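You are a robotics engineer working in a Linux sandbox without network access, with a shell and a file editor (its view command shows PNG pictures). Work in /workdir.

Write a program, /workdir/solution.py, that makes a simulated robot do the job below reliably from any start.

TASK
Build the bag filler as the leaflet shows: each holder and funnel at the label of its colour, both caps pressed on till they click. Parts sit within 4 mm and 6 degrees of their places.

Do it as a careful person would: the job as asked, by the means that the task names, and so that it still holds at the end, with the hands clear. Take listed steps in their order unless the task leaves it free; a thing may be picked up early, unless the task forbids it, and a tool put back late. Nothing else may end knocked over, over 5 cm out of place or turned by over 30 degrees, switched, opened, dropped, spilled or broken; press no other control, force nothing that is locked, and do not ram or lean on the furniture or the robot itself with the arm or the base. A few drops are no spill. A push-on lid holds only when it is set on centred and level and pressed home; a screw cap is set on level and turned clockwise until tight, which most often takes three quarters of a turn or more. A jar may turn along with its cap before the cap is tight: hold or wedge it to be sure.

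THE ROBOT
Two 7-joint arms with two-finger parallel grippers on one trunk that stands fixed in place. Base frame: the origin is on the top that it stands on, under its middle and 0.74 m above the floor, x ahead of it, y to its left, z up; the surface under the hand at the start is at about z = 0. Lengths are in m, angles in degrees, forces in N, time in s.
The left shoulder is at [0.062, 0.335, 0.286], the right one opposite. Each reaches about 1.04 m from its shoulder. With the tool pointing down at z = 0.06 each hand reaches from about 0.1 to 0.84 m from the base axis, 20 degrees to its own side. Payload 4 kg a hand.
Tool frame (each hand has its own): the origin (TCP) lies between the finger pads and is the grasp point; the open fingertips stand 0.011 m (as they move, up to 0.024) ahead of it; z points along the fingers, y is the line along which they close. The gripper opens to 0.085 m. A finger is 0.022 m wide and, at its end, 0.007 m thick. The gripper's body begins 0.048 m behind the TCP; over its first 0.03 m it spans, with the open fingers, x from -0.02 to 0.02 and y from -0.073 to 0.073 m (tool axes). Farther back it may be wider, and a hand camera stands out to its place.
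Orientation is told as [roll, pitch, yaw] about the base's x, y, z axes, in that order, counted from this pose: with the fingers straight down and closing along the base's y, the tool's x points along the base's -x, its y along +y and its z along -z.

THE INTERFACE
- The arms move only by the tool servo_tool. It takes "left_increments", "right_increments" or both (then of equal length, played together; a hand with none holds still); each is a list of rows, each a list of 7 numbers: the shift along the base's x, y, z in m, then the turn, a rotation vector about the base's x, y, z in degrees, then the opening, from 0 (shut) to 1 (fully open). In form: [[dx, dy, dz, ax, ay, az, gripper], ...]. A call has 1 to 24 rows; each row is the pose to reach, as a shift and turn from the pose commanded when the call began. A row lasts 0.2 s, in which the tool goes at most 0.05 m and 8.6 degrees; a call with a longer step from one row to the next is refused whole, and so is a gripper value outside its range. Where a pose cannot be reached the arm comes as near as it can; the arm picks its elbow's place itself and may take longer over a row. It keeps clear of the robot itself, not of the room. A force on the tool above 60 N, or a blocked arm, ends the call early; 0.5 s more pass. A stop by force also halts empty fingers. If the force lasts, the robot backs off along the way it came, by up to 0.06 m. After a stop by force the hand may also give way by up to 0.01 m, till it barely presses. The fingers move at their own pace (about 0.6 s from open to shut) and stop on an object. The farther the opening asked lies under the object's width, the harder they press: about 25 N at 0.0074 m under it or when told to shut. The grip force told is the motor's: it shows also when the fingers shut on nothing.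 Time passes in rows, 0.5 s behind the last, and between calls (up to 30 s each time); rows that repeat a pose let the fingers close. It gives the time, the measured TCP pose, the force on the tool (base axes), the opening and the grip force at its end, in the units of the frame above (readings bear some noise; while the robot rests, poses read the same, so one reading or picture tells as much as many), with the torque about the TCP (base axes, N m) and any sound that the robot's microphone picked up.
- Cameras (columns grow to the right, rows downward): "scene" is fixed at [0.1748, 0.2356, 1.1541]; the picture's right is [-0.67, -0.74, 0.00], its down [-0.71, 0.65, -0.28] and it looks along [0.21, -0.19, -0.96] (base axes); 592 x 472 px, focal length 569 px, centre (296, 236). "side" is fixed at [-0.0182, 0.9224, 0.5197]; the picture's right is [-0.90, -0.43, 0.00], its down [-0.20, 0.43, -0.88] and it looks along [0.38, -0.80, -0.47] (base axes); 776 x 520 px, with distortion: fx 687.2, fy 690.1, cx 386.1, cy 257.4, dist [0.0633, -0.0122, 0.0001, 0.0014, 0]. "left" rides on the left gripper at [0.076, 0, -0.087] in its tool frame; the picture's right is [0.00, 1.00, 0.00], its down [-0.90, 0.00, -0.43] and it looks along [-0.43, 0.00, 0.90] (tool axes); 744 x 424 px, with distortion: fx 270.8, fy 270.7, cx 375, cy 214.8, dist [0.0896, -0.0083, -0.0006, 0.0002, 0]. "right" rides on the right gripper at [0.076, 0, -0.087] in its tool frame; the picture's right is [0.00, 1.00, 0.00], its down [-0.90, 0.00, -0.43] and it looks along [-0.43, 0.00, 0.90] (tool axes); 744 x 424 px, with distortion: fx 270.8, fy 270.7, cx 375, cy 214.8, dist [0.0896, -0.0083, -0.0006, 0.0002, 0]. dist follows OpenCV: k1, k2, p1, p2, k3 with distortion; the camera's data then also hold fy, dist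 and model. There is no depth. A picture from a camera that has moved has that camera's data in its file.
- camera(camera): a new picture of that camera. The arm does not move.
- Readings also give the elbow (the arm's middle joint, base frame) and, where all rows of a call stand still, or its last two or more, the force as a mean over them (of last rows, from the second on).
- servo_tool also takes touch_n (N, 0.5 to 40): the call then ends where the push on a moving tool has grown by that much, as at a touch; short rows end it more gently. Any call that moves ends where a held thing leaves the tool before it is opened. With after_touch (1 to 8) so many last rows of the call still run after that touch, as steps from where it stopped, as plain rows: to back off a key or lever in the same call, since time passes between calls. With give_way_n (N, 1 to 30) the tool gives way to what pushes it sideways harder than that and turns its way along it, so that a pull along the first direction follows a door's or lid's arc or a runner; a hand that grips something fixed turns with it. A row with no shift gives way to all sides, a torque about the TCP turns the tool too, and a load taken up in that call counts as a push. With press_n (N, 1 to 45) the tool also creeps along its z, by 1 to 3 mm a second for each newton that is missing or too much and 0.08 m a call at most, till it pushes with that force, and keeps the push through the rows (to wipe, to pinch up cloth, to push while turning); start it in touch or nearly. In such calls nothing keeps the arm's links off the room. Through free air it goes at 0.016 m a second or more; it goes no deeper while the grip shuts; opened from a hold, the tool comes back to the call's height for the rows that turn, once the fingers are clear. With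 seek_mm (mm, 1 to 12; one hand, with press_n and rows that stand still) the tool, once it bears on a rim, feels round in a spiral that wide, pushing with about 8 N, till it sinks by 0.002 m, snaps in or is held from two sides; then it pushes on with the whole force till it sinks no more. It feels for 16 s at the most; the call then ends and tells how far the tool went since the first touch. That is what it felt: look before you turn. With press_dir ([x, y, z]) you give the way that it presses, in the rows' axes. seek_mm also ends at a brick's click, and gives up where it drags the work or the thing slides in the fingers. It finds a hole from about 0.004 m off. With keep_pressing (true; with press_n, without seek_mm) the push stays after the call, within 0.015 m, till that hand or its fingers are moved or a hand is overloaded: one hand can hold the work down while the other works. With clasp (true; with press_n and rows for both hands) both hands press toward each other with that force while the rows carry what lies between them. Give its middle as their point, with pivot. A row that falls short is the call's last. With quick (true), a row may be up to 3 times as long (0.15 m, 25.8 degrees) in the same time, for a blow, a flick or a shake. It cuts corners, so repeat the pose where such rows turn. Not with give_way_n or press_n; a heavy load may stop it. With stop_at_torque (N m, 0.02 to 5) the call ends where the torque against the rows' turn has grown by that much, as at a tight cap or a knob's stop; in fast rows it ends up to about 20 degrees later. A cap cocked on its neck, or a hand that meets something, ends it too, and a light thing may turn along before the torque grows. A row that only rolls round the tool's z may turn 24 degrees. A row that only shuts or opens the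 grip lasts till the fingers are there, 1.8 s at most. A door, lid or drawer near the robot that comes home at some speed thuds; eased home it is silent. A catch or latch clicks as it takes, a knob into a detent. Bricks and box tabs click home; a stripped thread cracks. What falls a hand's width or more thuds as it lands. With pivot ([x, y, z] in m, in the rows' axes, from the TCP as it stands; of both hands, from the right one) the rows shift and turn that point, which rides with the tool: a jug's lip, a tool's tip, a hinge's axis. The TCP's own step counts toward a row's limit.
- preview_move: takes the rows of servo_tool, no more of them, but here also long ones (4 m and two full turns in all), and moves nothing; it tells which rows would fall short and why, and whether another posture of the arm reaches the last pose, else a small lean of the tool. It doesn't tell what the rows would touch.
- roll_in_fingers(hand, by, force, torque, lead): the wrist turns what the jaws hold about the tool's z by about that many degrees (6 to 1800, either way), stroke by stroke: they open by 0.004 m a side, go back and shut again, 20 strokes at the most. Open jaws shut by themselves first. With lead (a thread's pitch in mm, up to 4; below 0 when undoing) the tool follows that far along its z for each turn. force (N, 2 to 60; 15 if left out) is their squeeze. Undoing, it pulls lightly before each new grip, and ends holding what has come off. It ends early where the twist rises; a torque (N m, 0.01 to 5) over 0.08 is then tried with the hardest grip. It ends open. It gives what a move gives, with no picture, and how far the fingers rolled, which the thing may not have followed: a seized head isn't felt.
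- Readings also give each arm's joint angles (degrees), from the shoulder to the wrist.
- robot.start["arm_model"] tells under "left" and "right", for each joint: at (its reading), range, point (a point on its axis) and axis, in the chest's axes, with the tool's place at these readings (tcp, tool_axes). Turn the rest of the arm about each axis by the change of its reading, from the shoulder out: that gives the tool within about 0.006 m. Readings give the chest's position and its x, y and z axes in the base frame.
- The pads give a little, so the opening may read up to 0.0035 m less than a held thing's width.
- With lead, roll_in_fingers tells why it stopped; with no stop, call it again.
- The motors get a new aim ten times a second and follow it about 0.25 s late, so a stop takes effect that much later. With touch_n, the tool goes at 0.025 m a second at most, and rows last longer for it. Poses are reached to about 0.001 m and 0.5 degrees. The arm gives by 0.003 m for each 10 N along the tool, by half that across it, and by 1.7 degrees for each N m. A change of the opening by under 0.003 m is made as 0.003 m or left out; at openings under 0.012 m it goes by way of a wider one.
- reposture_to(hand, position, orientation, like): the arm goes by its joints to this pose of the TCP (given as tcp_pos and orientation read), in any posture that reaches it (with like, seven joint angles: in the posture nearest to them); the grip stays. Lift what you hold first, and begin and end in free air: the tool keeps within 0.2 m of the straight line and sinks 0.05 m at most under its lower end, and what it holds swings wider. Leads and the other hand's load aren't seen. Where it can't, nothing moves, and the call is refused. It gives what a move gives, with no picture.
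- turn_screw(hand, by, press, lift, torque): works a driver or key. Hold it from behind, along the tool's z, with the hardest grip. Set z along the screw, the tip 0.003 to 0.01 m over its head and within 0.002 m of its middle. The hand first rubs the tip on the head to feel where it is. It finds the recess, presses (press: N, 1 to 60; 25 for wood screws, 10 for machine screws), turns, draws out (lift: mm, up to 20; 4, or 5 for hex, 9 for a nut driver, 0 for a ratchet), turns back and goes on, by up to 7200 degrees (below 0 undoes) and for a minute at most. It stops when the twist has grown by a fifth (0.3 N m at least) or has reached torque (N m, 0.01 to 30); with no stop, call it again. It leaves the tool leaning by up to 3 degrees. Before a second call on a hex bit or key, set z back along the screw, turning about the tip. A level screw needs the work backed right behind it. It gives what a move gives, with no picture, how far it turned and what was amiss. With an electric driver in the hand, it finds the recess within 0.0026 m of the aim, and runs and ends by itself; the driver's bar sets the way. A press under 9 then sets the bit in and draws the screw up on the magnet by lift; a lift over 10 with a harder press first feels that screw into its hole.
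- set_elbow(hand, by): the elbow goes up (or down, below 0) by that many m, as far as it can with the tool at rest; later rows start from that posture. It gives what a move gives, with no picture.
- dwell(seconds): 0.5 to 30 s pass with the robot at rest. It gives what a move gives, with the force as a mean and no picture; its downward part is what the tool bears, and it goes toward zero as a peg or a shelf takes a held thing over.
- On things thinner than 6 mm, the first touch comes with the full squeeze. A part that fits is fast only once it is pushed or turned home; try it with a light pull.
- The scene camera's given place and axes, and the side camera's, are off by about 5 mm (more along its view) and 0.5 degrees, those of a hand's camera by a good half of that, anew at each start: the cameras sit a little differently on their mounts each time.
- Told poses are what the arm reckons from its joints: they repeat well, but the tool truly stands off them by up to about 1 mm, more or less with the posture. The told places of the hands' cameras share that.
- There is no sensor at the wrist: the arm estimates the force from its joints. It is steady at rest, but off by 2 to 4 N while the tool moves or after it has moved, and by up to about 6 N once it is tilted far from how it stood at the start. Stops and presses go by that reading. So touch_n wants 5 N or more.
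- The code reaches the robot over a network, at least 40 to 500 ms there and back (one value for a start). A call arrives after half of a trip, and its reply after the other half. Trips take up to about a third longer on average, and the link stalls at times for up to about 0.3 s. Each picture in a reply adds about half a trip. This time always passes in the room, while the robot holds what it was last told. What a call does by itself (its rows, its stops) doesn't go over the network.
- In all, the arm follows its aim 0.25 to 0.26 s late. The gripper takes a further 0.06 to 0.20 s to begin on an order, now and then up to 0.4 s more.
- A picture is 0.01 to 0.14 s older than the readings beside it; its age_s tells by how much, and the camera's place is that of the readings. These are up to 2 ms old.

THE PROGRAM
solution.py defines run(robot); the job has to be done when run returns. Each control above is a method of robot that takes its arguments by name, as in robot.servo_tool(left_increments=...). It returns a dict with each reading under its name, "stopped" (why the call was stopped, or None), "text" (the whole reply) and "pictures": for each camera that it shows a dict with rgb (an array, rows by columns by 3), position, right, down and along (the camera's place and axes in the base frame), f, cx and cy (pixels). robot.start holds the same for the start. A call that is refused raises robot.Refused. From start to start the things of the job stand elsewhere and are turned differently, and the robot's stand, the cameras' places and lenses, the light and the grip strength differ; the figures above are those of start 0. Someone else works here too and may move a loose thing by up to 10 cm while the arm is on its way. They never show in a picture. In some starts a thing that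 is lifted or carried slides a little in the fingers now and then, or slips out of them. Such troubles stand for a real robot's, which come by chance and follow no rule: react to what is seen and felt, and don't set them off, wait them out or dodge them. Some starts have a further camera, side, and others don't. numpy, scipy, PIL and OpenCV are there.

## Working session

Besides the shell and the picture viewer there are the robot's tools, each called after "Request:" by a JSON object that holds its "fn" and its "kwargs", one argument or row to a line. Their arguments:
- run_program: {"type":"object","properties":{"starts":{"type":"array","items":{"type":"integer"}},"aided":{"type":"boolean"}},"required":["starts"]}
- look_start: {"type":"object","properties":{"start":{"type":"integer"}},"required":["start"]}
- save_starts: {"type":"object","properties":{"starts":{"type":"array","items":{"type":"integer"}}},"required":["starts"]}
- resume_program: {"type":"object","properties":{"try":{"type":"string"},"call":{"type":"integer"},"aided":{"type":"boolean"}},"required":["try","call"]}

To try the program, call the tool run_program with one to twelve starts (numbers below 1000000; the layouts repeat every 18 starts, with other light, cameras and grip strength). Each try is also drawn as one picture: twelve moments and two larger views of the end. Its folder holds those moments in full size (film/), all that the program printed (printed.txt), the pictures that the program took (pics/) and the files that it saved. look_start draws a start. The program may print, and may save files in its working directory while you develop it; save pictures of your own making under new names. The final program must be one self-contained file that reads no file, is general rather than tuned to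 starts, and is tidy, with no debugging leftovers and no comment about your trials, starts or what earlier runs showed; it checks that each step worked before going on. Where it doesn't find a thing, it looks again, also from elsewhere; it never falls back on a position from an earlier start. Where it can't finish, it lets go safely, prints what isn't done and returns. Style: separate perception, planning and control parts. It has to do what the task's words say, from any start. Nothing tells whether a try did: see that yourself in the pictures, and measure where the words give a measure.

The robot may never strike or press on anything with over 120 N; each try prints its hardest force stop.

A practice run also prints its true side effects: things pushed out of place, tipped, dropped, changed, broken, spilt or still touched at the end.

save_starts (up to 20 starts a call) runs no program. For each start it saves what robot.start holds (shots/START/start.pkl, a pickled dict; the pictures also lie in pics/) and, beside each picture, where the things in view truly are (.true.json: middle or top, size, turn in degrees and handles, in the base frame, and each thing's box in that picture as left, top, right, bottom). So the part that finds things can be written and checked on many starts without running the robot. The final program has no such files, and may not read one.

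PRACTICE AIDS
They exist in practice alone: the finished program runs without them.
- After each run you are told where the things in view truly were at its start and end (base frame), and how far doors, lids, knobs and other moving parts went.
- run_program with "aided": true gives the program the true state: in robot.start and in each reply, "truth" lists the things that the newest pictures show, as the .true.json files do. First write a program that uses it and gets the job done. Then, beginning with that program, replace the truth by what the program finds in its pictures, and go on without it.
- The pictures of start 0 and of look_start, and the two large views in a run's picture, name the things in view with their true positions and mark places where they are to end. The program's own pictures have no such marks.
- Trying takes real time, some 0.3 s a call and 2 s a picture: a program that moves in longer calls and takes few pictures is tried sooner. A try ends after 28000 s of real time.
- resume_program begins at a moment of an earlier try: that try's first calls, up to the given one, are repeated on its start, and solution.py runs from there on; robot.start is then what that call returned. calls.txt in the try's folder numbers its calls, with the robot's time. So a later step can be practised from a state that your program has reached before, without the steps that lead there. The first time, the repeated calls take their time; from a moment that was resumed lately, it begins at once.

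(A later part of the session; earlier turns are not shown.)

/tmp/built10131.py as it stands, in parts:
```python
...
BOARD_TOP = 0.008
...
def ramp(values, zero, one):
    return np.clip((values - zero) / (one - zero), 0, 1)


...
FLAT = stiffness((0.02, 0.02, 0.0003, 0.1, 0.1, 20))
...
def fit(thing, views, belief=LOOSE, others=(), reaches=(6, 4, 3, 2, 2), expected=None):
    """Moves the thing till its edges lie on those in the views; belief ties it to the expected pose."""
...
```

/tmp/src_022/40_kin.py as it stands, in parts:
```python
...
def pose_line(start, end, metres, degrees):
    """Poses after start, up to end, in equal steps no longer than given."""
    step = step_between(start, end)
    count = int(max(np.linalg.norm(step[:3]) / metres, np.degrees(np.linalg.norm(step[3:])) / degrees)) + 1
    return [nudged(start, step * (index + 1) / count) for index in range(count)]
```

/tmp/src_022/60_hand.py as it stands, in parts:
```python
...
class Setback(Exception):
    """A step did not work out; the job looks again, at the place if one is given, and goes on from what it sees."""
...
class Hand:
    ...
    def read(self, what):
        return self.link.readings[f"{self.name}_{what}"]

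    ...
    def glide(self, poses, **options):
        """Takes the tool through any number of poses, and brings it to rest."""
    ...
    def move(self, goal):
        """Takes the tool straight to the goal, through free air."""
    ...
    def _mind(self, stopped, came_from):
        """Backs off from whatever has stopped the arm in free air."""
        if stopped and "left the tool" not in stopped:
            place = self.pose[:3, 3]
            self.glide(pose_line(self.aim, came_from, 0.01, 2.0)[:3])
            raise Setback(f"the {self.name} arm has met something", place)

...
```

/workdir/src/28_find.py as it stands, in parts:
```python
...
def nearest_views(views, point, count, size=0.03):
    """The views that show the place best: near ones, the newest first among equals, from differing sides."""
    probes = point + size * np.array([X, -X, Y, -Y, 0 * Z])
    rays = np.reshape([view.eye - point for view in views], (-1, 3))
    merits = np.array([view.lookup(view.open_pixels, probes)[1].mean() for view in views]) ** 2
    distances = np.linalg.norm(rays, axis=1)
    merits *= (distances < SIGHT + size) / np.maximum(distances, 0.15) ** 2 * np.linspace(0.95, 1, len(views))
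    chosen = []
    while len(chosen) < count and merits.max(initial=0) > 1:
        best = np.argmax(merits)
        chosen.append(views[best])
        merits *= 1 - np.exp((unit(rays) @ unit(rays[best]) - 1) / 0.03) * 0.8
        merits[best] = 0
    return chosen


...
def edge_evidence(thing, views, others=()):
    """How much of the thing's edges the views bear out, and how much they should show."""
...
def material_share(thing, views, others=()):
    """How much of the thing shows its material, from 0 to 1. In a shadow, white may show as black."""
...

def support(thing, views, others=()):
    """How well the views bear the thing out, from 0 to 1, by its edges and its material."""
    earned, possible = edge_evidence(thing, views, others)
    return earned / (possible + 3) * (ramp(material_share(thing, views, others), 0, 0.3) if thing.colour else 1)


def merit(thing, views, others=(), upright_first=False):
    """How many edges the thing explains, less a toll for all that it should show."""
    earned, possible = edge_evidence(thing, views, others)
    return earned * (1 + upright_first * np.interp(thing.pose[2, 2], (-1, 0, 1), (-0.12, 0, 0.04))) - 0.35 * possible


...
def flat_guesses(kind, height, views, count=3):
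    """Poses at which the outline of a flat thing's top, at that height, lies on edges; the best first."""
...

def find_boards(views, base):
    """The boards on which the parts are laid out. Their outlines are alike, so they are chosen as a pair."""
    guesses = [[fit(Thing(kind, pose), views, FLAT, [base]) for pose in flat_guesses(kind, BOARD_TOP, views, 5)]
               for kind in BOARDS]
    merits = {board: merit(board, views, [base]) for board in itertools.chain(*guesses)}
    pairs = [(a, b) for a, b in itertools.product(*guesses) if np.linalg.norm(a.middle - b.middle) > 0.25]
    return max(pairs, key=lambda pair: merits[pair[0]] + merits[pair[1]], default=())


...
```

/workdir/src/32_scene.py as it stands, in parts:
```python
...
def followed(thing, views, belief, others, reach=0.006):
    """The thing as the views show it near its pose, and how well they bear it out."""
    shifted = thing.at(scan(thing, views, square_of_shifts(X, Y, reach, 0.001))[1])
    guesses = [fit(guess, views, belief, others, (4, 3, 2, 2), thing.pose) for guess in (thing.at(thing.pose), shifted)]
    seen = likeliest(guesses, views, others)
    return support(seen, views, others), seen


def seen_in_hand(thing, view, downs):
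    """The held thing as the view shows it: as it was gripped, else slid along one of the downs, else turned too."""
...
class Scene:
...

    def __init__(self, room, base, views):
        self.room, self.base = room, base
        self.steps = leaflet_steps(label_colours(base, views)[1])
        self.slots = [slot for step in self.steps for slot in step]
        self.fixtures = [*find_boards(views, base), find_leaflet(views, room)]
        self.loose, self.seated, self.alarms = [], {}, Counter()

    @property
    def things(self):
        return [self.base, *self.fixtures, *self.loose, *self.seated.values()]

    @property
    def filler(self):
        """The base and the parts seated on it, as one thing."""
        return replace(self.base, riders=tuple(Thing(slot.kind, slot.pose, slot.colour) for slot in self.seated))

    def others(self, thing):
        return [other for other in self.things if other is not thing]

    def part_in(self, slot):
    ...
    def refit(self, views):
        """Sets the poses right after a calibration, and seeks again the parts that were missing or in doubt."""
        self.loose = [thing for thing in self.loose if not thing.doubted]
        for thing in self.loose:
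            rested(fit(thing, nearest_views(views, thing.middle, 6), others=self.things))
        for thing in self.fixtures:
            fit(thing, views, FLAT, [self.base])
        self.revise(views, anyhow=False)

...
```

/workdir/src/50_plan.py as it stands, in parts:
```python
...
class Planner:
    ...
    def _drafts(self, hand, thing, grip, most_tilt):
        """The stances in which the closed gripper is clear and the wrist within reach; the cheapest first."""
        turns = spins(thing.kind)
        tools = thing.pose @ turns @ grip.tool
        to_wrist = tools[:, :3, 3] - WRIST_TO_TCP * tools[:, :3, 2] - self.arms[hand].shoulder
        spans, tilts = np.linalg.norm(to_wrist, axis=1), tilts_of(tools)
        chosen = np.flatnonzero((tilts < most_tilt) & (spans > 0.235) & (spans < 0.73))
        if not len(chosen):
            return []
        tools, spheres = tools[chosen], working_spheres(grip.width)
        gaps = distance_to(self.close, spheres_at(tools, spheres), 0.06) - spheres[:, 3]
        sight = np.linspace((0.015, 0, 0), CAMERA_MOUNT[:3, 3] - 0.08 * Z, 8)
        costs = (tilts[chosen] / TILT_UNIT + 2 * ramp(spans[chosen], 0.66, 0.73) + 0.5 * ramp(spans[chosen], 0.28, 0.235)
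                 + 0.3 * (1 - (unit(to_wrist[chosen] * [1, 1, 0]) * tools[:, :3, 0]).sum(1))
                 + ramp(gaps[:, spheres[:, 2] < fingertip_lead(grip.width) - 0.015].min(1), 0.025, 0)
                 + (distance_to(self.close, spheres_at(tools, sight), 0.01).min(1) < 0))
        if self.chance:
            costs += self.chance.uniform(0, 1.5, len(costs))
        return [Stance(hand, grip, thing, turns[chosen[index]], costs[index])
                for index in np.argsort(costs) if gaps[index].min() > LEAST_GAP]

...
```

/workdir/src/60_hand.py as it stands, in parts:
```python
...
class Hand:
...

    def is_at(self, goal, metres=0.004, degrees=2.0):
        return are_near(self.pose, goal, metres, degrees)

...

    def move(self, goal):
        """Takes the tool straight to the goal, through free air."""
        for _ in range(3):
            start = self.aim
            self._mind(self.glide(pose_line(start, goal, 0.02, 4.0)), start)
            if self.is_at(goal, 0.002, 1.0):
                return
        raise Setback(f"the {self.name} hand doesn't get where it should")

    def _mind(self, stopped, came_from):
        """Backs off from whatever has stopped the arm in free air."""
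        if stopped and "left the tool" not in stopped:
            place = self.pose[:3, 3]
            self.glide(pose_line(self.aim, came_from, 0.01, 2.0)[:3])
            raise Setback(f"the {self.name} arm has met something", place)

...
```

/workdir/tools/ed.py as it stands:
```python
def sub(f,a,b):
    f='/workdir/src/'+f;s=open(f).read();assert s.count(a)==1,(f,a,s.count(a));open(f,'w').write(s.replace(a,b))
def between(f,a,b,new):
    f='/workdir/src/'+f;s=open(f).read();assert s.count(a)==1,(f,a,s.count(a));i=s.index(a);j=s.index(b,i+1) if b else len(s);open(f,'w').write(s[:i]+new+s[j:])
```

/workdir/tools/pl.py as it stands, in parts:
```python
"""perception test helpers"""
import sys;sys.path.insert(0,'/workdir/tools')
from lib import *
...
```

```bash
cd /workdir && export OMP_NUM_THREADS=1 && python3 - <<'E'
import sys;sys.path.insert(0,'/workdir/tools')
from ed import *
sub('28_find.py','def find_boards(views, base):','def find_boards(views, known):')
sub('28_find.py','views, FLAT, [base]) for pose in flat_guesses(kind, BOARD_TOP','views, FLAT, known) for pose in flat_guesses(kind, BOARD_TOP')
sub('28_find.py','merit(board, views, [base])','merit(board, views, known)')
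sub('32_scene.py','find_boards(views, base)','find_boards(views, [base])')
sub('32_scene.py','''        for thing in self.fixtures:
            fit(thing, views, FLAT, [self.base])
''','''        self.fixtures = [*find_boards(views, [self.base, *self.loose]), fit(self.fixtures[-1], views, FLAT)]
''')
between('28_find.py','def support(','def merit(','''def support(thing, views, others=(), known=False):
    """How well the views bear the thing out, from 0 to 1, by its edges and its material.
    For a thing that is known to be about there, clear edges make up for a material that the light has changed."""
    earned, possible = edge_evidence(thing, views, others)
    share = earned / (possible + 3)
    material = ramp(material_share(thing, views, others), 0, 0.3) if thing.colour else 1
    return max(share * material, (share - 0.2) * known)


''')
sub('32_scene.py','''    return support(seen, views, others), seen


def seen_in_hand''','''    return support(seen, views, others, known=True), seen


def seen_in_hand''')
between('60_hand.py','    def move(self, goal):','    def _mind(','''    def move(self, goal):
        """Takes the tool straight to the goal, through free air."""
        start, force = self.aim, self.force
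        for _ in range(3):
            self._mind(self.glide(pose_line(self.aim, goal, 0.02, 4.0)), start)
            if self.is_at(goal, 0.002, 1.0):
                return
            self._mind("pushed back" if self.force > force + 7 else "", start)
        raise Setback(f"the {self.name} hand doesn't get where it should")

''')
sub('60_hand.py','''    def is_at(self''','''    @property
    def force(self):
        return np.linalg.norm(self.read("force"))

    def is_at(self''')
sub('50_plan.py','''        chosen = []
        for spot in spots[np.argsort(-merits)]:''','''        if self.chance:
            merits += self.chance.uniform(0, 0.05, len(merits))
        chosen = []
        for spot in spots[np.argsort(-merits)]:''')
E
cat src/10_shapes.py; sed -n 140,400p src/40_kin.py
```

```text
# ======================================================================================================
# Models: shapes
# ======================================================================================================

class Loft:
    """A body through a stack of rounded rectangles, given in mm as height, half length, half width, corner."""

    def __init__(self, rings, x=0.0, y=0.0):
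        self.rings, self.middle = np.array(rings, float) / 1000, np.array([x, y, 0]) / 1000

    def depth(self, points):
        """About how far inside the points lie; below zero outside."""
        x, y, z = np.moveaxis(points - self.middle, -1, 0)
        heights = self.rings[:, 0]
        half_x, half_y, corner = (np.interp(z, heights, column) for column in self.rings.T[1:])
        x, y = np.abs(x) - half_x + corner, np.abs(y) - half_y + corner
        side = np.hypot(np.maximum(x, 0), np.maximum(y, 0)) + np.minimum(np.maximum(x, y), 0) - corner
        return np.minimum(-side, np.minimum(z - heights[0], heights[-1] - z))

    def mesh(self):
        """Corner points by ring and by turn, closed at both ends, and the normals of the faces between them."""
        count = 48 if self.rings[:, 3].any() else 4
        angles = (np.arange(count) + 0.5) * 2 * np.pi / count
        outward = np.column_stack([np.cos(angles), np.sin(angles)])
        rings = np.vstack([self.rings[0] * [1, 0, 0, 0], self.rings, self.rings[-1] * [1, 0, 0, 0]])[:, None]
        flat = np.sign(outward) * (rings[..., 1:3] - rings[..., 3:]) + outward * rings[..., 3:]
        corners = np.dstack([flat, np.broadcast_to(rings[..., 0], flat.shape[:2])]) + self.middle
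        turned = np.roll(corners, -1, axis=1)
        return corners, unit(np.cross(turned[1:] - corners[:-1], corners[1:] - turned[:-1]))


def turned_loft(profile, x=0.0, y=0.0):
    """A round body from pairs of height and radius."""
    return Loft([(z, radius, radius, radius) for z, radius in profile], x, y)


def slab(length, width, zs, corner=0.0, x=0.0, y=0.0):
    return Loft([(z, length / 2, width / 2, corner) for z in zs], x, y)


class Shape:
    """Bodies, less their hollows, with printed patches on them; and the edges that a picture may show."""

    def __init__(self, bodies, hollows=(), patches=(), spacing=0.0015):
        self.bodies, self.hollows = bodies, hollows
        self.corners = np.vstack([body.mesh()[0].reshape(-1, 3) for body in bodies])
        self.low, self.high = self.corners.min(0), self.corners.max(0)
        self.middle = (self.low + self.high) / 2
        edges = [self._edges(loft) for loft in (*bodies, *hollows)] + [self._outline(patch) for patch in patches]
        starts, ends, first, second, printed = map(np.concatenate, zip(*edges))
        counts = np.ceil(np.linalg.norm(ends - starts, axis=1) / spacing - 1e-6).astype(int)
        counts[((first * second).sum(1) > 0.9999) & ~printed] = 0
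        which = np.repeat(np.arange(len(counts)), counts)
        shares = (np.arange(len(which)) - (np.cumsum(counts) - counts)[which] + 0.5) / counts[which]
        self.points = starts[which] + shares[:, None] * (ends - starts)[which]
        self.tangents, self.faces = unit(ends - starts)[which], np.stack([first[which], second[which]])
        self.printed, self.creased = printed[which], (self.faces[0] * self.faces[1]).sum(1) < 0.6
        scattered = np.random.default_rng(0).uniform(self.low, self.high, (2000, 3))
        self.core = scattered[self.depth(scattered) > 0.001][:40]

    def _edges(self, loft):
        corners, normals = loft.mesh()
        if loft in self.hollows:
            mouths = self.depth(corners[[0, -1], 0] + [-0.0004 * Z, 0.0004 * Z]) < 0
            normals[[0, -1]] *= np.where(mouths, -1, 1)[:, None, None]
            normals = -normals
        around = corners[1:-1], np.roll(corners, -1, axis=1)[1:-1], normals[:-1], normals[1:]
        upward = corners[:-1], corners[1:], np.roll(normals, 1, axis=1), normals
        columns = [np.vstack([a.reshape(-1, 3), b.reshape(-1, 3)]) for a, b in zip(around, upward)]
        return *columns, np.zeros(len(columns[0]), bool)

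    @staticmethod
    def _outline(patch):
        ring = patch.mesh()[0][1]
        up = np.tile(Z, (len(ring), 1))
        return ring, np.roll(ring, -1, axis=0), up, up, np.ones(len(ring), bool)

    def depth(self, points):
        inside = np.max([body.depth(points) for body in self.bodies], axis=0)
        for hollow in self.hollows:
            inside = np.minimum(inside, -hollow.depth(points))
        return inside

    def resting(self, tipped):
        """The pose in which the shape, turned so, lies on the plane z = 0 with its middle over the origin."""
        x, y, _ = carry(tipped, self.middle)
        return shift(-x, -y, -carry(tipped, self.corners)[:, 2].min()) @ tipped

    def hides(self, eye, points, margin=0.00015, steps=40):
        """Which of the points the shape hides from the eye; all in the shape's own frame."""
        rays = eye - points
        bounds = (np.array([self.low, self.high])[:, None] - points) / np.where(rays == 0, 1e-9, rays)
        enter, leave = np.maximum(bounds.min(0).max(1), 0), np.minimum(bounds.max(0).min(1), 1)
        hidden = enter < leave
        shares = np.linspace(enter[hidden], leave[hidden], steps + 1)[1:, :, None]
        hidden[hidden] = (self.depth(points[hidden] + shares * rays[hidden]) > margin).any(0)
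        return hidden

    def edges_from(self, eye):
        """The edge points that face the eye, as indices, and which of them are rims with a gap behind."""
        facing = ((eye - self.points) * self.faces).sum(2) > 0
        rim = facing[0] != facing[1]
        chosen = np.flatnonzero(rim | (facing[0] & (self.creased | self.printed)))
        return chosen, rim[chosen] | self.printed[chosen]
        aside = unit(np.cross(Z, to_wrist))
        above = np.cross(to_wrist / span, aside)
        guesses = []
        for swivel in np.radians(swivels):
            elbow = along * to_wrist / span + np.sqrt(UPPER_ARM ** 2 - along ** 2) * (
                np.cos(swivel) * above + np.sin(swivel) * aside)
            upper, fore = unit(elbow), unit(to_wrist - elbow)
            hinge = unit(np.cross(upper, fore))
            shoulder = np.column_stack([np.cross(hinge, upper), hinge, upper])
            wrist = np.array([np.cross(hinge, fore), hinge, fore]) @ goal[:3, :3] * [-1, -1, 1]
            guesses += [np.r_[self._ball_angles(shoulder, flip), bend, self._ball_angles(wrist, 1)] for flip in (1, -1)]
        postures, good = self.follow(np.degrees(guesses) * self.signs, goal, steps=1)
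        return postures[good & in_range(postures, JOINT_RESERVE)]

    def aimed(self, postures, directions):
        """The postures with their wrists bent so that the tool points along the directions."""
        straight = self.chain(postures * [1, 1, 1, 1, 0, 0, 0])[0][:, :3, :3] * [-1, -1, 1]
        x, y, z = np.einsum("nij,ni->jn", straight, unit(directions))
        wrists = np.degrees(np.column_stack([np.arctan2(y, x), np.arccos(np.clip(z, -1, 1))])) * self.signs[4:6]
        return np.hstack([postures[:, :4], wrists, postures[:, 6:]])

    @staticmethod
    def _ball_angles(axes, flip):
        return (np.arctan2(flip * axes[1, 2], flip * axes[0, 2]), flip * np.arccos(np.clip(axes[2, 2], -1, 1)),
                np.arctan2(flip * axes[2, 1], -flip * axes[2, 0]))

    def solids(self, posture):
        """The whole arm as an obstacle."""
        tools, middles = self.links(posture)
        hand = gripper_spheres(FULL_OPENING)
        hand = hand[(hand[:, 3] > 0.02) | (hand[:, 0] == 0)]
        balls = list(zip(middles[0], self.LINK_RADII + 0.015)) + list(zip(carry(tools[0], hand[:, :3]), hand[:, 3] + 0.02))
        return [self.column] + [Solid(shift(*middle), (radius,) * 3, radius) for middle, radius in balls]


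class Space:
    """What one arm, with the spheres that ride on its tool, has to keep clear of."""

    LINK_GAP, LEAST_LINK_GAP = 0.022, 0.006

    def __init__(self, arm, solids, riders, gap=0.018):
        self.arm, self.solids, self.riders, self.gap = arm, solids, riders, gap

    def link_gaps(self, postures):
        return (distance_to(self.solids, self.arm.links(postures)[1]) - self.arm.LINK_RADII).min(1)

    def rider_gaps(self, postures):
        """For each posture, the gap of each sphere that rides on the tool, also to the arm's own shoulder."""
        tools, middles = self.arm.links(postures)
        points = spheres_at(tools, self.riders)
        gaps = distance_to([*self.solids, self.arm.column], points, 0.08)
        for sphere in range(3):
            gaps = np.minimum(gaps, np.linalg.norm(points - middles[:, sphere, None], axis=2) - 0.06)
        return gaps - self.riders[:, 3]

    def judge(self, postures):
        """Which postures of a run are free, and which will do: near a tight end, the run may be about as tight."""
        gone = 0.0003 * np.r_[0, np.cumsum(np.abs(np.diff(postures, axis=0)).max(1))][:, None]
        free, after_start, before_end = np.ones((3, len(postures)), bool)
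        for gaps, wanted in ((self.link_gaps(postures)[:, None], self.LINK_GAP), (self.rider_gaps(postures), self.gap)):
            free &= gaps.min(1) > wanted
            for good, each in ((after_start, gaps[0] + gone - 0.002), (before_end, gaps[-1] + gone[-1] - gone - 0.002)):
                good &= (gaps > np.clip(each.min(1, keepdims=True), np.minimum(each, 0.004), wanted)).all(1)
        return free, after_start, before_end

    def clear_along(self, postures):
        _, after_start, before_end = self.judge(postures)
        return (after_start | before_end).all()

    def passable(self, start, end):
        return all(self.clear_along(joint_line(start, end, spacing)) for spacing in (10.0, 2.0))

    def lead_on(self, postures, onward, gap, reserve=1.0):
        """Which of the postures let the tool go on through the onward poses, with that gap and so many degrees to spare."""
        good = self.link_gaps(postures) > gap
        for pose in onward:
            postures, reached = self.arm.follow(postures, pose)
            good &= reached & in_range(postures, reserve) & (self.link_gaps(postures) > gap)
        return good

    def postures(self, goal, onward=()):
        postures = self.arm.postures(goal)
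        return postures[self.lead_on(postures, onward, self.LINK_GAP)] if len(postures) else postures

    def route(self, start, goal, onward=(), seed=0):
        """Closely spaced postures from start to a goal pose or a goal posture; None if none are found."""
        if np.ndim(goal) == 1:
            ends = np.array([goal], float)
        elif sphere_gaps(self.solids, [goal], self.riders)[0] < DEEPEST_GRAZE:
            return None
        else:
            line = pose_line(self.arm.tool(start), goal, 0.015, 3.0)
            run = self.arm.track(start, line)
            if len(run) == len(line) and self.lead_on(run[-1:], onward, self.LINK_GAP * 0.7)[0] \
                    and self.clear_along(np.vstack([start, run])):
                return run
            ends = self.postures(goal, onward)
        corners = len(ends) and self._search(start, ends, np.random.default_rng(seed))
        return np.vstack([joint_line(a, b, 3.0)[1:] for a, b in itertools.pairwise(corners)]) if corners else None

    def _search(self, start, ends, chance, rounds=500):
        """The corners of a free path, found by growing paths from the start and from the ends till they meet."""
        nearest = ends[np.argmin(joint_travel(ends, start))]
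        if self.passable(start, nearest):
            return [start, nearest]
        trees, found = ([[start]], [[end] for end in ends]), []
        for _ in range(rounds):
            own, other = sorted(trees, key=lambda tree: len(tree) * chance.uniform())
            first = self._grow(own, self._sample(*(tree[chance.integers(len(tree))][-1] for tree in (own, other)), chance))
            second = first and self._grow(other, first[-1])
            if second and np.allclose(first[-1], second[-1]):
                found.append(self._shortened((first + second[-2::-1])[::1 if own is trees[0] else -1], chance))
            if len(found) == 3:
                break
        return min(found, key=lambda path: joint_travel(np.array(path[1:]), path[:-1]).sum(), default=None)

    def _grow(self, tree, target):
        """Adds to the tree the path that ends nearest to the target, led on towards it for as long as that is free."""
        path = tree[np.argmin(joint_travel(np.array([path[-1] for path in tree]), target))]
        line = joint_line(path[-1], target, 3.0)
        free, good, _ = self.judge(line)
        reached = np.flatnonzero(free & np.logical_and.accumulate(good))
        if len(reached) and reached[-1] >= min(3, len(line) - 1):
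            tree.append([*path, line[reached[-1]]])
            return tree[-1]
        return None

    def _sample(self, near, far, chance, count=12):
        """A posture on the way from near to far or beside it, its tool much where theirs are; a free one if it can be."""
        share = chance.uniform() ** 2
        goal = nudged(self.arm.tool(near), share * step_between(self.arm.tool(near), self.arm.tool(far)))
        goals = np.array([nudged(goal, step) for step in chance.normal((0, 0, 0.03, 0, 0, 0), (0.06, 0.06, 0.04, 0.2, 0.2, 0.2), (count, 6))])
        postures = self.arm.follow(near + share * (far - near) + chance.normal(0, 30, (count, 7)), goals, steps=1)[0]
        postures = np.clip(postures, JOINT_LOW + 2 * JOINT_RESERVE, JOINT_HIGH - 2 * JOINT_RESERVE)
        return postures[np.argmax(self._free(postures))]

    def _free(self, postures):
        return self.judge(postures)[0]

    def _shortened(self, corners, chance, cuts=20):
        """The path with free short cuts taken between chance points on it."""
        for _ in range(cuts if len(corners) > 2 else 0):
            first, last = np.sort(chance.choice(len(corners) - 1, 2, replace=False))
            start, end = (corners[index] + share * (corners[index + 1] - corners[index])
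                          for index, share in zip((first, last), chance.uniform(size=2)))
            if self._free([start, end]).all() and self.passable(start, end):
                corners = [*corners[:first + 1], start, end, *corners[last + 1:]]
        for index in range(len(corners) - 2, 0, -1):
            if self.passable(corners[index - 1], corners[index + 1]):
                del corners[index]
        return corners

    def lowered(self, start, route):
        """The route with the tool kept as low as there is room for, so that a load has not far to fall."""
        postures = route = np.vstack([start, route])
        tools, rooms, free = self.arm.chain(route)[0], np.zeros(len(route)), np.ones(len(route), bool)
        free[[0, -1]] = False
        for depth in np.arange(0.008, 0.3, 0.008):
            postures, reached = self.arm.follow(postures, shift(z=-depth) @ tools, steps=1)
            free &= reached & self._free(postures)
            rooms[free] = depth - 0.004
        gone = np.r_[0, np.cumsum(np.linalg.norm(np.diff(tools[:, :3, 3], axis=0), axis=1))]
        drops = (rooms + STEEPEST_SLOPE * np.abs(gone - gone[:, None])).min(1)
        for share in (1, 0.8, 0.5):
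            postures, reached = self.arm.follow(route, np.array([shift(z=-share * drop) for drop in drops]) @ tools)
            run = np.vstack([joint_line(a, b, 3.0)[1:] for a, b in itertools.pairwise(postures)])
            if reached.all() and self.clear_along(np.vstack([start, run])):
                return run
        return route[1:]

    def safe_drift(self, posture, route):
        """How many of the route's tool poses the arm can run through while it picks its elbow itself."""
        run = self.arm.track(posture, self.arm.chain(route)[0])
        if not len(run):
            return 0
        planned = route[:len(run)]
        floor = np.minimum(self.link_gaps(planned) - 0.004, 2 * self.LEAST_LINK_GAP)
        good = (self.link_gaps(run) > floor) & (np.abs(run - planned).max(1) < 32)
        good &= self.rider_gaps((run + planned) / 2).min(1) > np.minimum(self.rider_gaps(planned).min(1), self.gap) - 0.008
        return len(run) if good.all() else int(np.argmin(good))


def in_range(postures, reserve=0):
    return ((postures > JOINT_LOW + reserve) & (postures < JOINT_HIGH - reserve)).all(-1)


def joint_travel(a, b):
    return np.linalg.norm((a - b) * [1, 1, 1, 1, 0.7, 0.7, 0.5], axis=-1)


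def joint_line(start, end, spacing):
    return np.linspace(start, end, int(np.abs(end - start).max() / spacing) + 2)


def pose_line(start, end, metres, degrees):
    """Poses after start, up to end, in equal steps no longer than given."""
    step = step_between(start, end)
    count = int(max(np.linalg.norm(step[:3]) / metres, np.degrees(np.linalg.norm(step[3:])) / degrees)) + 1
    return [nudged(start, step * (index + 1) / count) for index in range(count)]
```

```bash
cd /workdir && awk 'length>120 {print FILENAME":"FNR": "length}' src/*.py | wc -l; awk 'length>120 {print FILENAME":"FNR":"$0}' src/*.py | sed 's#src/##'
```

```text
38
20_view.py:28:        self.told, self.calibration, self.posture = frame(*axes.as_matrix().T, picture["position"]), calibration, posture
20_view.py:117:    browns = np.maximum(ramp(light, -0.45, -0.8) * ramp(warm, 0.18, 0.28), ramp(ruddy, 0.06, 0.12) * ramp(warm, 0.1, 0.16))
20_view.py:120:    return reds, yellows, ramp(warm, -0.06, -0.2) * ramp(sallow, 0.05, 0.2), browns, grey * ramp(light, -0.6, -1), whites
28_find.py:97:    return max(ways, key=lambda way: merit(way, views, others) + 200 * mouth_evidence(way, views, others) + 8 * (way is thing))
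28_find.py:172:    return thing.kind not in BOARDS and (np.abs(local - thing.shape.middle) < np.ptp(thing.shape.corners, axis=0) / 2 + 0.004).all()
28_find.py:208:            yield shift(place[0], place[1], height) @ turn(Z, yaw) @ shift(*offset * tip[:2, 2]) @ kind.shape.resting(tip)
28_find.py:338:        lines.append(ends[((np.abs(slopes) > 0.1) & (depths > 0) & (np.abs(ends[..., 2] - 0.08) < 0.085) & near.all(2)).all(2)])
28_find.py:345:    lines = lines[(np.abs(np.linalg.norm(lines[:, 1] - lines[:, 0], axis=1) - 0.19) < 0.13) & room.has_table_at(lines.mean(1))]
28_find.py:358:        if len(chosen) < count and all(np.linalg.norm(np.cross(line - other[0], unit(other[-1] - other[0])), axis=1).max() > 0.012
28_find.py:371:               for side in (-1, 1) for roll in range(-84, 85, 12) for slide in np.arange(-play + 0.02, play + 0.02, 0.04)]
28_find.py:373:    return [Thing(DECK, pose) for _, pose in sorted((scan(guess, views, shifts) for guess in guesses), key=itemgetter(0))[-2:]]
28_find.py:387:    decks = best(Thing(DECK, pose) for height in (0.026, 0.018, 0.01, 0.036) for pose in flat_guesses(DECK, height, views))
32_scene.py:84:        belief = stiffness((0.00007, 0.001, 0.002, 0.2, 0.2, 0.2), np.column_stack([np.cross(across, along), across, along]))
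32_scene.py:92:              0.22: [fit(thing.at(pose), [view], stiffness((0.005, 0.001, 0.003, 0.4, 4, 0.4), axes)) for _, pose in turned]}
32_scene.py:154:        return seen if score > least and (thing.examined or right_way_round(seen, [view], belief, others) is seen) else None
32_scene.py:180:        return slot.takes(thing) and metres < SEATED_METRES + slot.short and degrees < SEATED_DEGREES * (2 if slot.short else 1)
32_scene.py:200:        guesses = [fit(guess, views, others=others, reaches=WIDE) for guess in (part.at(part.pose), leaned(part, views[:4]))]
32_scene.py:234:        for kind, colour in sorted(missing, key=lambda part: (DECK, UPRIGHT, FUNNEL, HOLDER, CAP, STOPPER).index(part[0])):
40_kin.py:171:        balls = list(zip(middles[0], self.LINK_RADII + 0.015)) + list(zip(carry(tools[0], hand[:, :3]), hand[:, 3] + 0.02))
40_kin.py:213:        """Which of the postures let the tool go on through the onward poses, with that gap and so many degrees to spare."""
40_kin.py:248:            first = self._grow(own, self._sample(*(tree[chance.integers(len(tree))][-1] for tree in (own, other)), chance))
40_kin.py:268:        """A posture on the way from near to far or beside it, its tool much where theirs are; a free one if it can be."""
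40_kin.py:271:        goals = np.array([nudged(goal, step) for step in chance.normal((0, 0, 0.03, 0, 0, 0), (0.06, 0.06, 0.04, 0.2, 0.2, 0.2), (count, 6))])
40_kin.py:318:        good &= self.rider_gaps((run + planned) / 2).min(1) > np.minimum(self.rider_gaps(planned).min(1), self.gap) - 0.008
50_plan.py:43:                  for tilt in (0, 20, 40, 55) for roll in (0, 90, 180, 270)[:4 if tilt else 1] for yaw in range(0, 360, 30)])
50_plan.py:58:                solids.append(Solid(shift(*body.middle[:2], (a[0] + b[0]) / 2), (half_x, half_y, (b[0] - a[0]) / 2), corner))
50_plan.py:161:        costs = (tilts[chosen] / TILT_UNIT + 2 * ramp(spans[chosen], 0.66, 0.73) + 0.5 * ramp(spans[chosen], 0.28, 0.235)
50_plan.py:188:            if sphere_gaps(self.close, [tool], spheres[spheres[:, 3] > 0.004])[0] < room / 3 and room > FINGER_ROOMS[-1]:
50_plan.py:190:            back, cramped = self._way_out([shift(*distance * way) @ tool for distance in distances], spheres, close, rough)
50_plan.py:228:            return grip.cost + sum(tilts_of(end.pose @ spins(end.kind) @ grip.tool).min() for end in (thing, goal)) / TILT_UNIT
50_plan.py:278:            if self._can_rise(thing) and any(self._best(self._drafts(hand, thing, grip, MOST_TILT)) for grip in GRIPS[thing.kind]):
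50_plan.py:279:                yield from filter(None, (self.transfer(thing, rest, hands=[hand]) for rest in self.rests(thing, hand, shunned)))
50_plan.py:295:            free = (distance_to(self.close, skin + steps[:, None]).min(1) > least) & self.room.has_table_at(thing.middle + 2 * steps)
50_plan.py:335:        clearings = (move for other in neighbours for move in Planner(scene, [other], chance).asides(other, thing.middle))
70_job.py:37:        """The hand's obstacles, over the whole table as high as a missing part may stand. The hand first rises above that."""
70_job.py:74:        """Views of a place from several sides, by default with the nearer hand. Bearing 0 looks out from its shoulder."""
70_job.py:194:        self._expect(thing, self.scene.still_has(thing, self.scout.look(hand), 0.003, DOUBTFUL), "isn't between the fingers")
70_job.py:282:            hand.feel(shift(z=stance.tool[2, 3] + slot.depth + ENTRY_HEIGHT - hand.aim[2, 3]) @ hand.aim, 0.004, 2 * TOUCH)
```

```bash
cd /workdir && wc -l src/*.py && awk 'length>120 {print FILENAME":"FNR":"$0}' src/*.py && cat tools/build.sh
```

```text
   147 src/00_head.py
   105 src/10_shapes.py
    69 src/12_things.py
   165 src/20_view.py
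   159 src/24_fit.py
   444 src/28_find.py
    39 src/30_room.py
   269 src/32_scene.py
   339 src/40_kin.py
   353 src/50_plan.py
   201 src/60_hand.py
   420 src/70_job.py
  2710 total
src/20_view.py:28:        self.told, self.calibration, self.posture = frame(*axes.as_matrix().T, picture["position"]), calibration, posture
src/20_view.py:117:    browns = np.maximum(ramp(light, -0.45, -0.8) * ramp(warm, 0.18, 0.28), ramp(ruddy, 0.06, 0.12) * ramp(warm, 0.1, 0.16))
src/20_view.py:120:    return reds, yellows, ramp(warm, -0.06, -0.2) * ramp(sallow, 0.05, 0.2), browns, grey * ramp(light, -0.6, -1), whites
src/28_find.py:97:    return max(ways, key=lambda way: merit(way, views, others) + 200 * mouth_evidence(way, views, others) + 8 * (way is thing))
src/28_find.py:172:    return thing.kind not in BOARDS and (np.abs(local - thing.shape.middle) < np.ptp(thing.shape.corners, axis=0) / 2 + 0.004).all()
src/28_find.py:208:            yield shift(place[0], place[1], height) @ turn(Z, yaw) @ shift(*offset * tip[:2, 2]) @ kind.shape.resting(tip)
src/28_find.py:338:        lines.append(ends[((np.abs(slopes) > 0.1) & (depths > 0) & (np.abs(ends[..., 2] - 0.08) < 0.085) & near.all(2)).all(2)])
src/28_find.py:345:    lines = lines[(np.abs(np.linalg.norm(lines[:, 1] - lines[:, 0], axis=1) - 0.19) < 0.13) & room.has_table_at(lines.mean(1))]
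src/28_find.py:358:        if len(chosen) < count and all(np.linalg.norm(np.cross(line - other[0], unit(other[-1] - other[0])), axis=1).max() > 0.012
src/28_find.py:371:               for side in (-1, 1) for roll in range(-84, 85, 12) for slide in np.arange(-play + 0.02, play + 0.02, 0.04)]
src/28_find.py:373:    return [Thing(DECK, pose) for _, pose in sorted((scan(guess, views, shifts) for guess in guesses), key=itemgetter(0))[-2:]]
src/28_find.py:387:    decks = best(Thing(DECK, pose) for height in (0.026, 0.018, 0.01, 0.036) for pose in flat_guesses(DECK, height, views))
src/32_scene.py:84:        belief = stiffness((0.00007, 0.001, 0.002, 0.2, 0.2, 0.2), np.column_stack([np.cross(across, along), across, along]))
src/32_scene.py:92:              0.22: [fit(thing.at(pose), [view], stiffness((0.005, 0.001, 0.003, 0.4, 4, 0.4), axes)) for _, pose in turned]}
src/32_scene.py:154:        return seen if score > least and (thing.examined or right_way_round(seen, [view], belief, others) is seen) else None
src/32_scene.py:180:        return slot.takes(thing) and metres < SEATED_METRES + slot.short and degrees < SEATED_DEGREES * (2 if slot.short else 1)
src/32_scene.py:200:        guesses = [fit(guess, views, others=others, reaches=WIDE) for guess in (part.at(part.pose), leaned(part, views[:4]))]
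src/32_scene.py:234:        for kind, colour in sorted(missing, key=lambda part: (DECK, UPRIGHT, FUNNEL, HOLDER, CAP, STOPPER).index(part[0])):
src/40_kin.py:171:        balls = list(zip(middles[0], self.LINK_RADII + 0.015)) + list(zip(carry(tools[0], hand[:, :3]), hand[:, 3] + 0.02))
src/40_kin.py:213:        """Which of the postures let the tool go on through the onward poses, with that gap and so many degrees to spare."""
src/40_kin.py:248:            first = self._grow(own, self._sample(*(tree[chance.integers(len(tree))][-1] for tree in (own, other)), chance))
src/40_kin.py:268:        """A posture on the way from near to far or beside it, its tool much where theirs are; a free one if it can be."""
src/40_kin.py:271:        goals = np.array([nudged(goal, step) for step in chance.normal((0, 0, 0.03, 0, 0, 0), (0.06, 0.06, 0.04, 0.2, 0.2, 0.2), (count, 6))])
src/40_kin.py:318:        good &= self.rider_gaps((run + planned) / 2).min(1) > np.minimum(self.rider_gaps(planned).min(1), self.gap) - 0.008
src/50_plan.py:43:                  for tilt in (0, 20, 40, 55) for roll in (0, 90, 180, 270)[:4 if tilt else 1] for yaw in range(0, 360, 30)])
src/50_plan.py:58:                solids.append(Solid(shift(*body.middle[:2], (a[0] + b[0]) / 2), (half_x, half_y, (b[0] - a[0]) / 2), corner))
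src/50_plan.py:161:        costs = (tilts[chosen] / TILT_UNIT + 2 * ramp(spans[chosen], 0.66, 0.73) + 0.5 * ramp(spans[chosen], 0.28, 0.235)
src/50_plan.py:188:            if sphere_gaps(self.close, [tool], spheres[spheres[:, 3] > 0.004])[0] < room / 3 and room > FINGER_ROOMS[-1]:
src/50_plan.py:190:            back, cramped = self._way_out([shift(*distance * way) @ tool for distance in distances], spheres, close, rough)
src/50_plan.py:228:            return grip.cost + sum(tilts_of(end.pose @ spins(end.kind) @ grip.tool).min() for end in (thing, goal)) / TILT_UNIT
src/50_plan.py:278:            if self._can_rise(thing) and any(self._best(self._drafts(hand, thing, grip, MOST_TILT)) for grip in GRIPS[thing.kind]):
src/50_plan.py:279:                yield from filter(None, (self.transfer(thing, rest, hands=[hand]) for rest in self.rests(thing, hand, shunned)))
src/50_plan.py:295:            free = (distance_to(self.close, skin + steps[:, None]).min(1) > least) & self.room.has_table_at(thing.middle + 2 * steps)
src/50_plan.py:335:        clearings = (move for other in neighbours for move in Planner(scene, [other], chance).asides(other, thing.middle))
src/70_job.py:37:        """The hand's obstacles, over the whole table as high as a missing part may stand. The hand first rises above that."""
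src/70_job.py:74:        """Views of a place from several sides, by default with the nearer hand. Bearing 0 looks out from its shoulder."""
src/70_job.py:194:        self._expect(thing, self.scene.still_has(thing, self.scout.look(hand), 0.003, DOUBTFUL), "isn't between the fingers")
src/70_job.py:282:            hand.feel(shift(z=stance.tool[2, 3] + slot.depth + ENTRY_HEIGHT - hand.aim[2, 3]) @ hand.aim, 0.004, 2 * TOUCH)
#!/bin/bash
cd /workdir; if [ "$1" = final ]; then cat src/*.py > solution.py; else cat src/*.py tools/dbg.py $1 > solution.py; fi; python3 -m py_compile solution.py && wc -l solution.py
```

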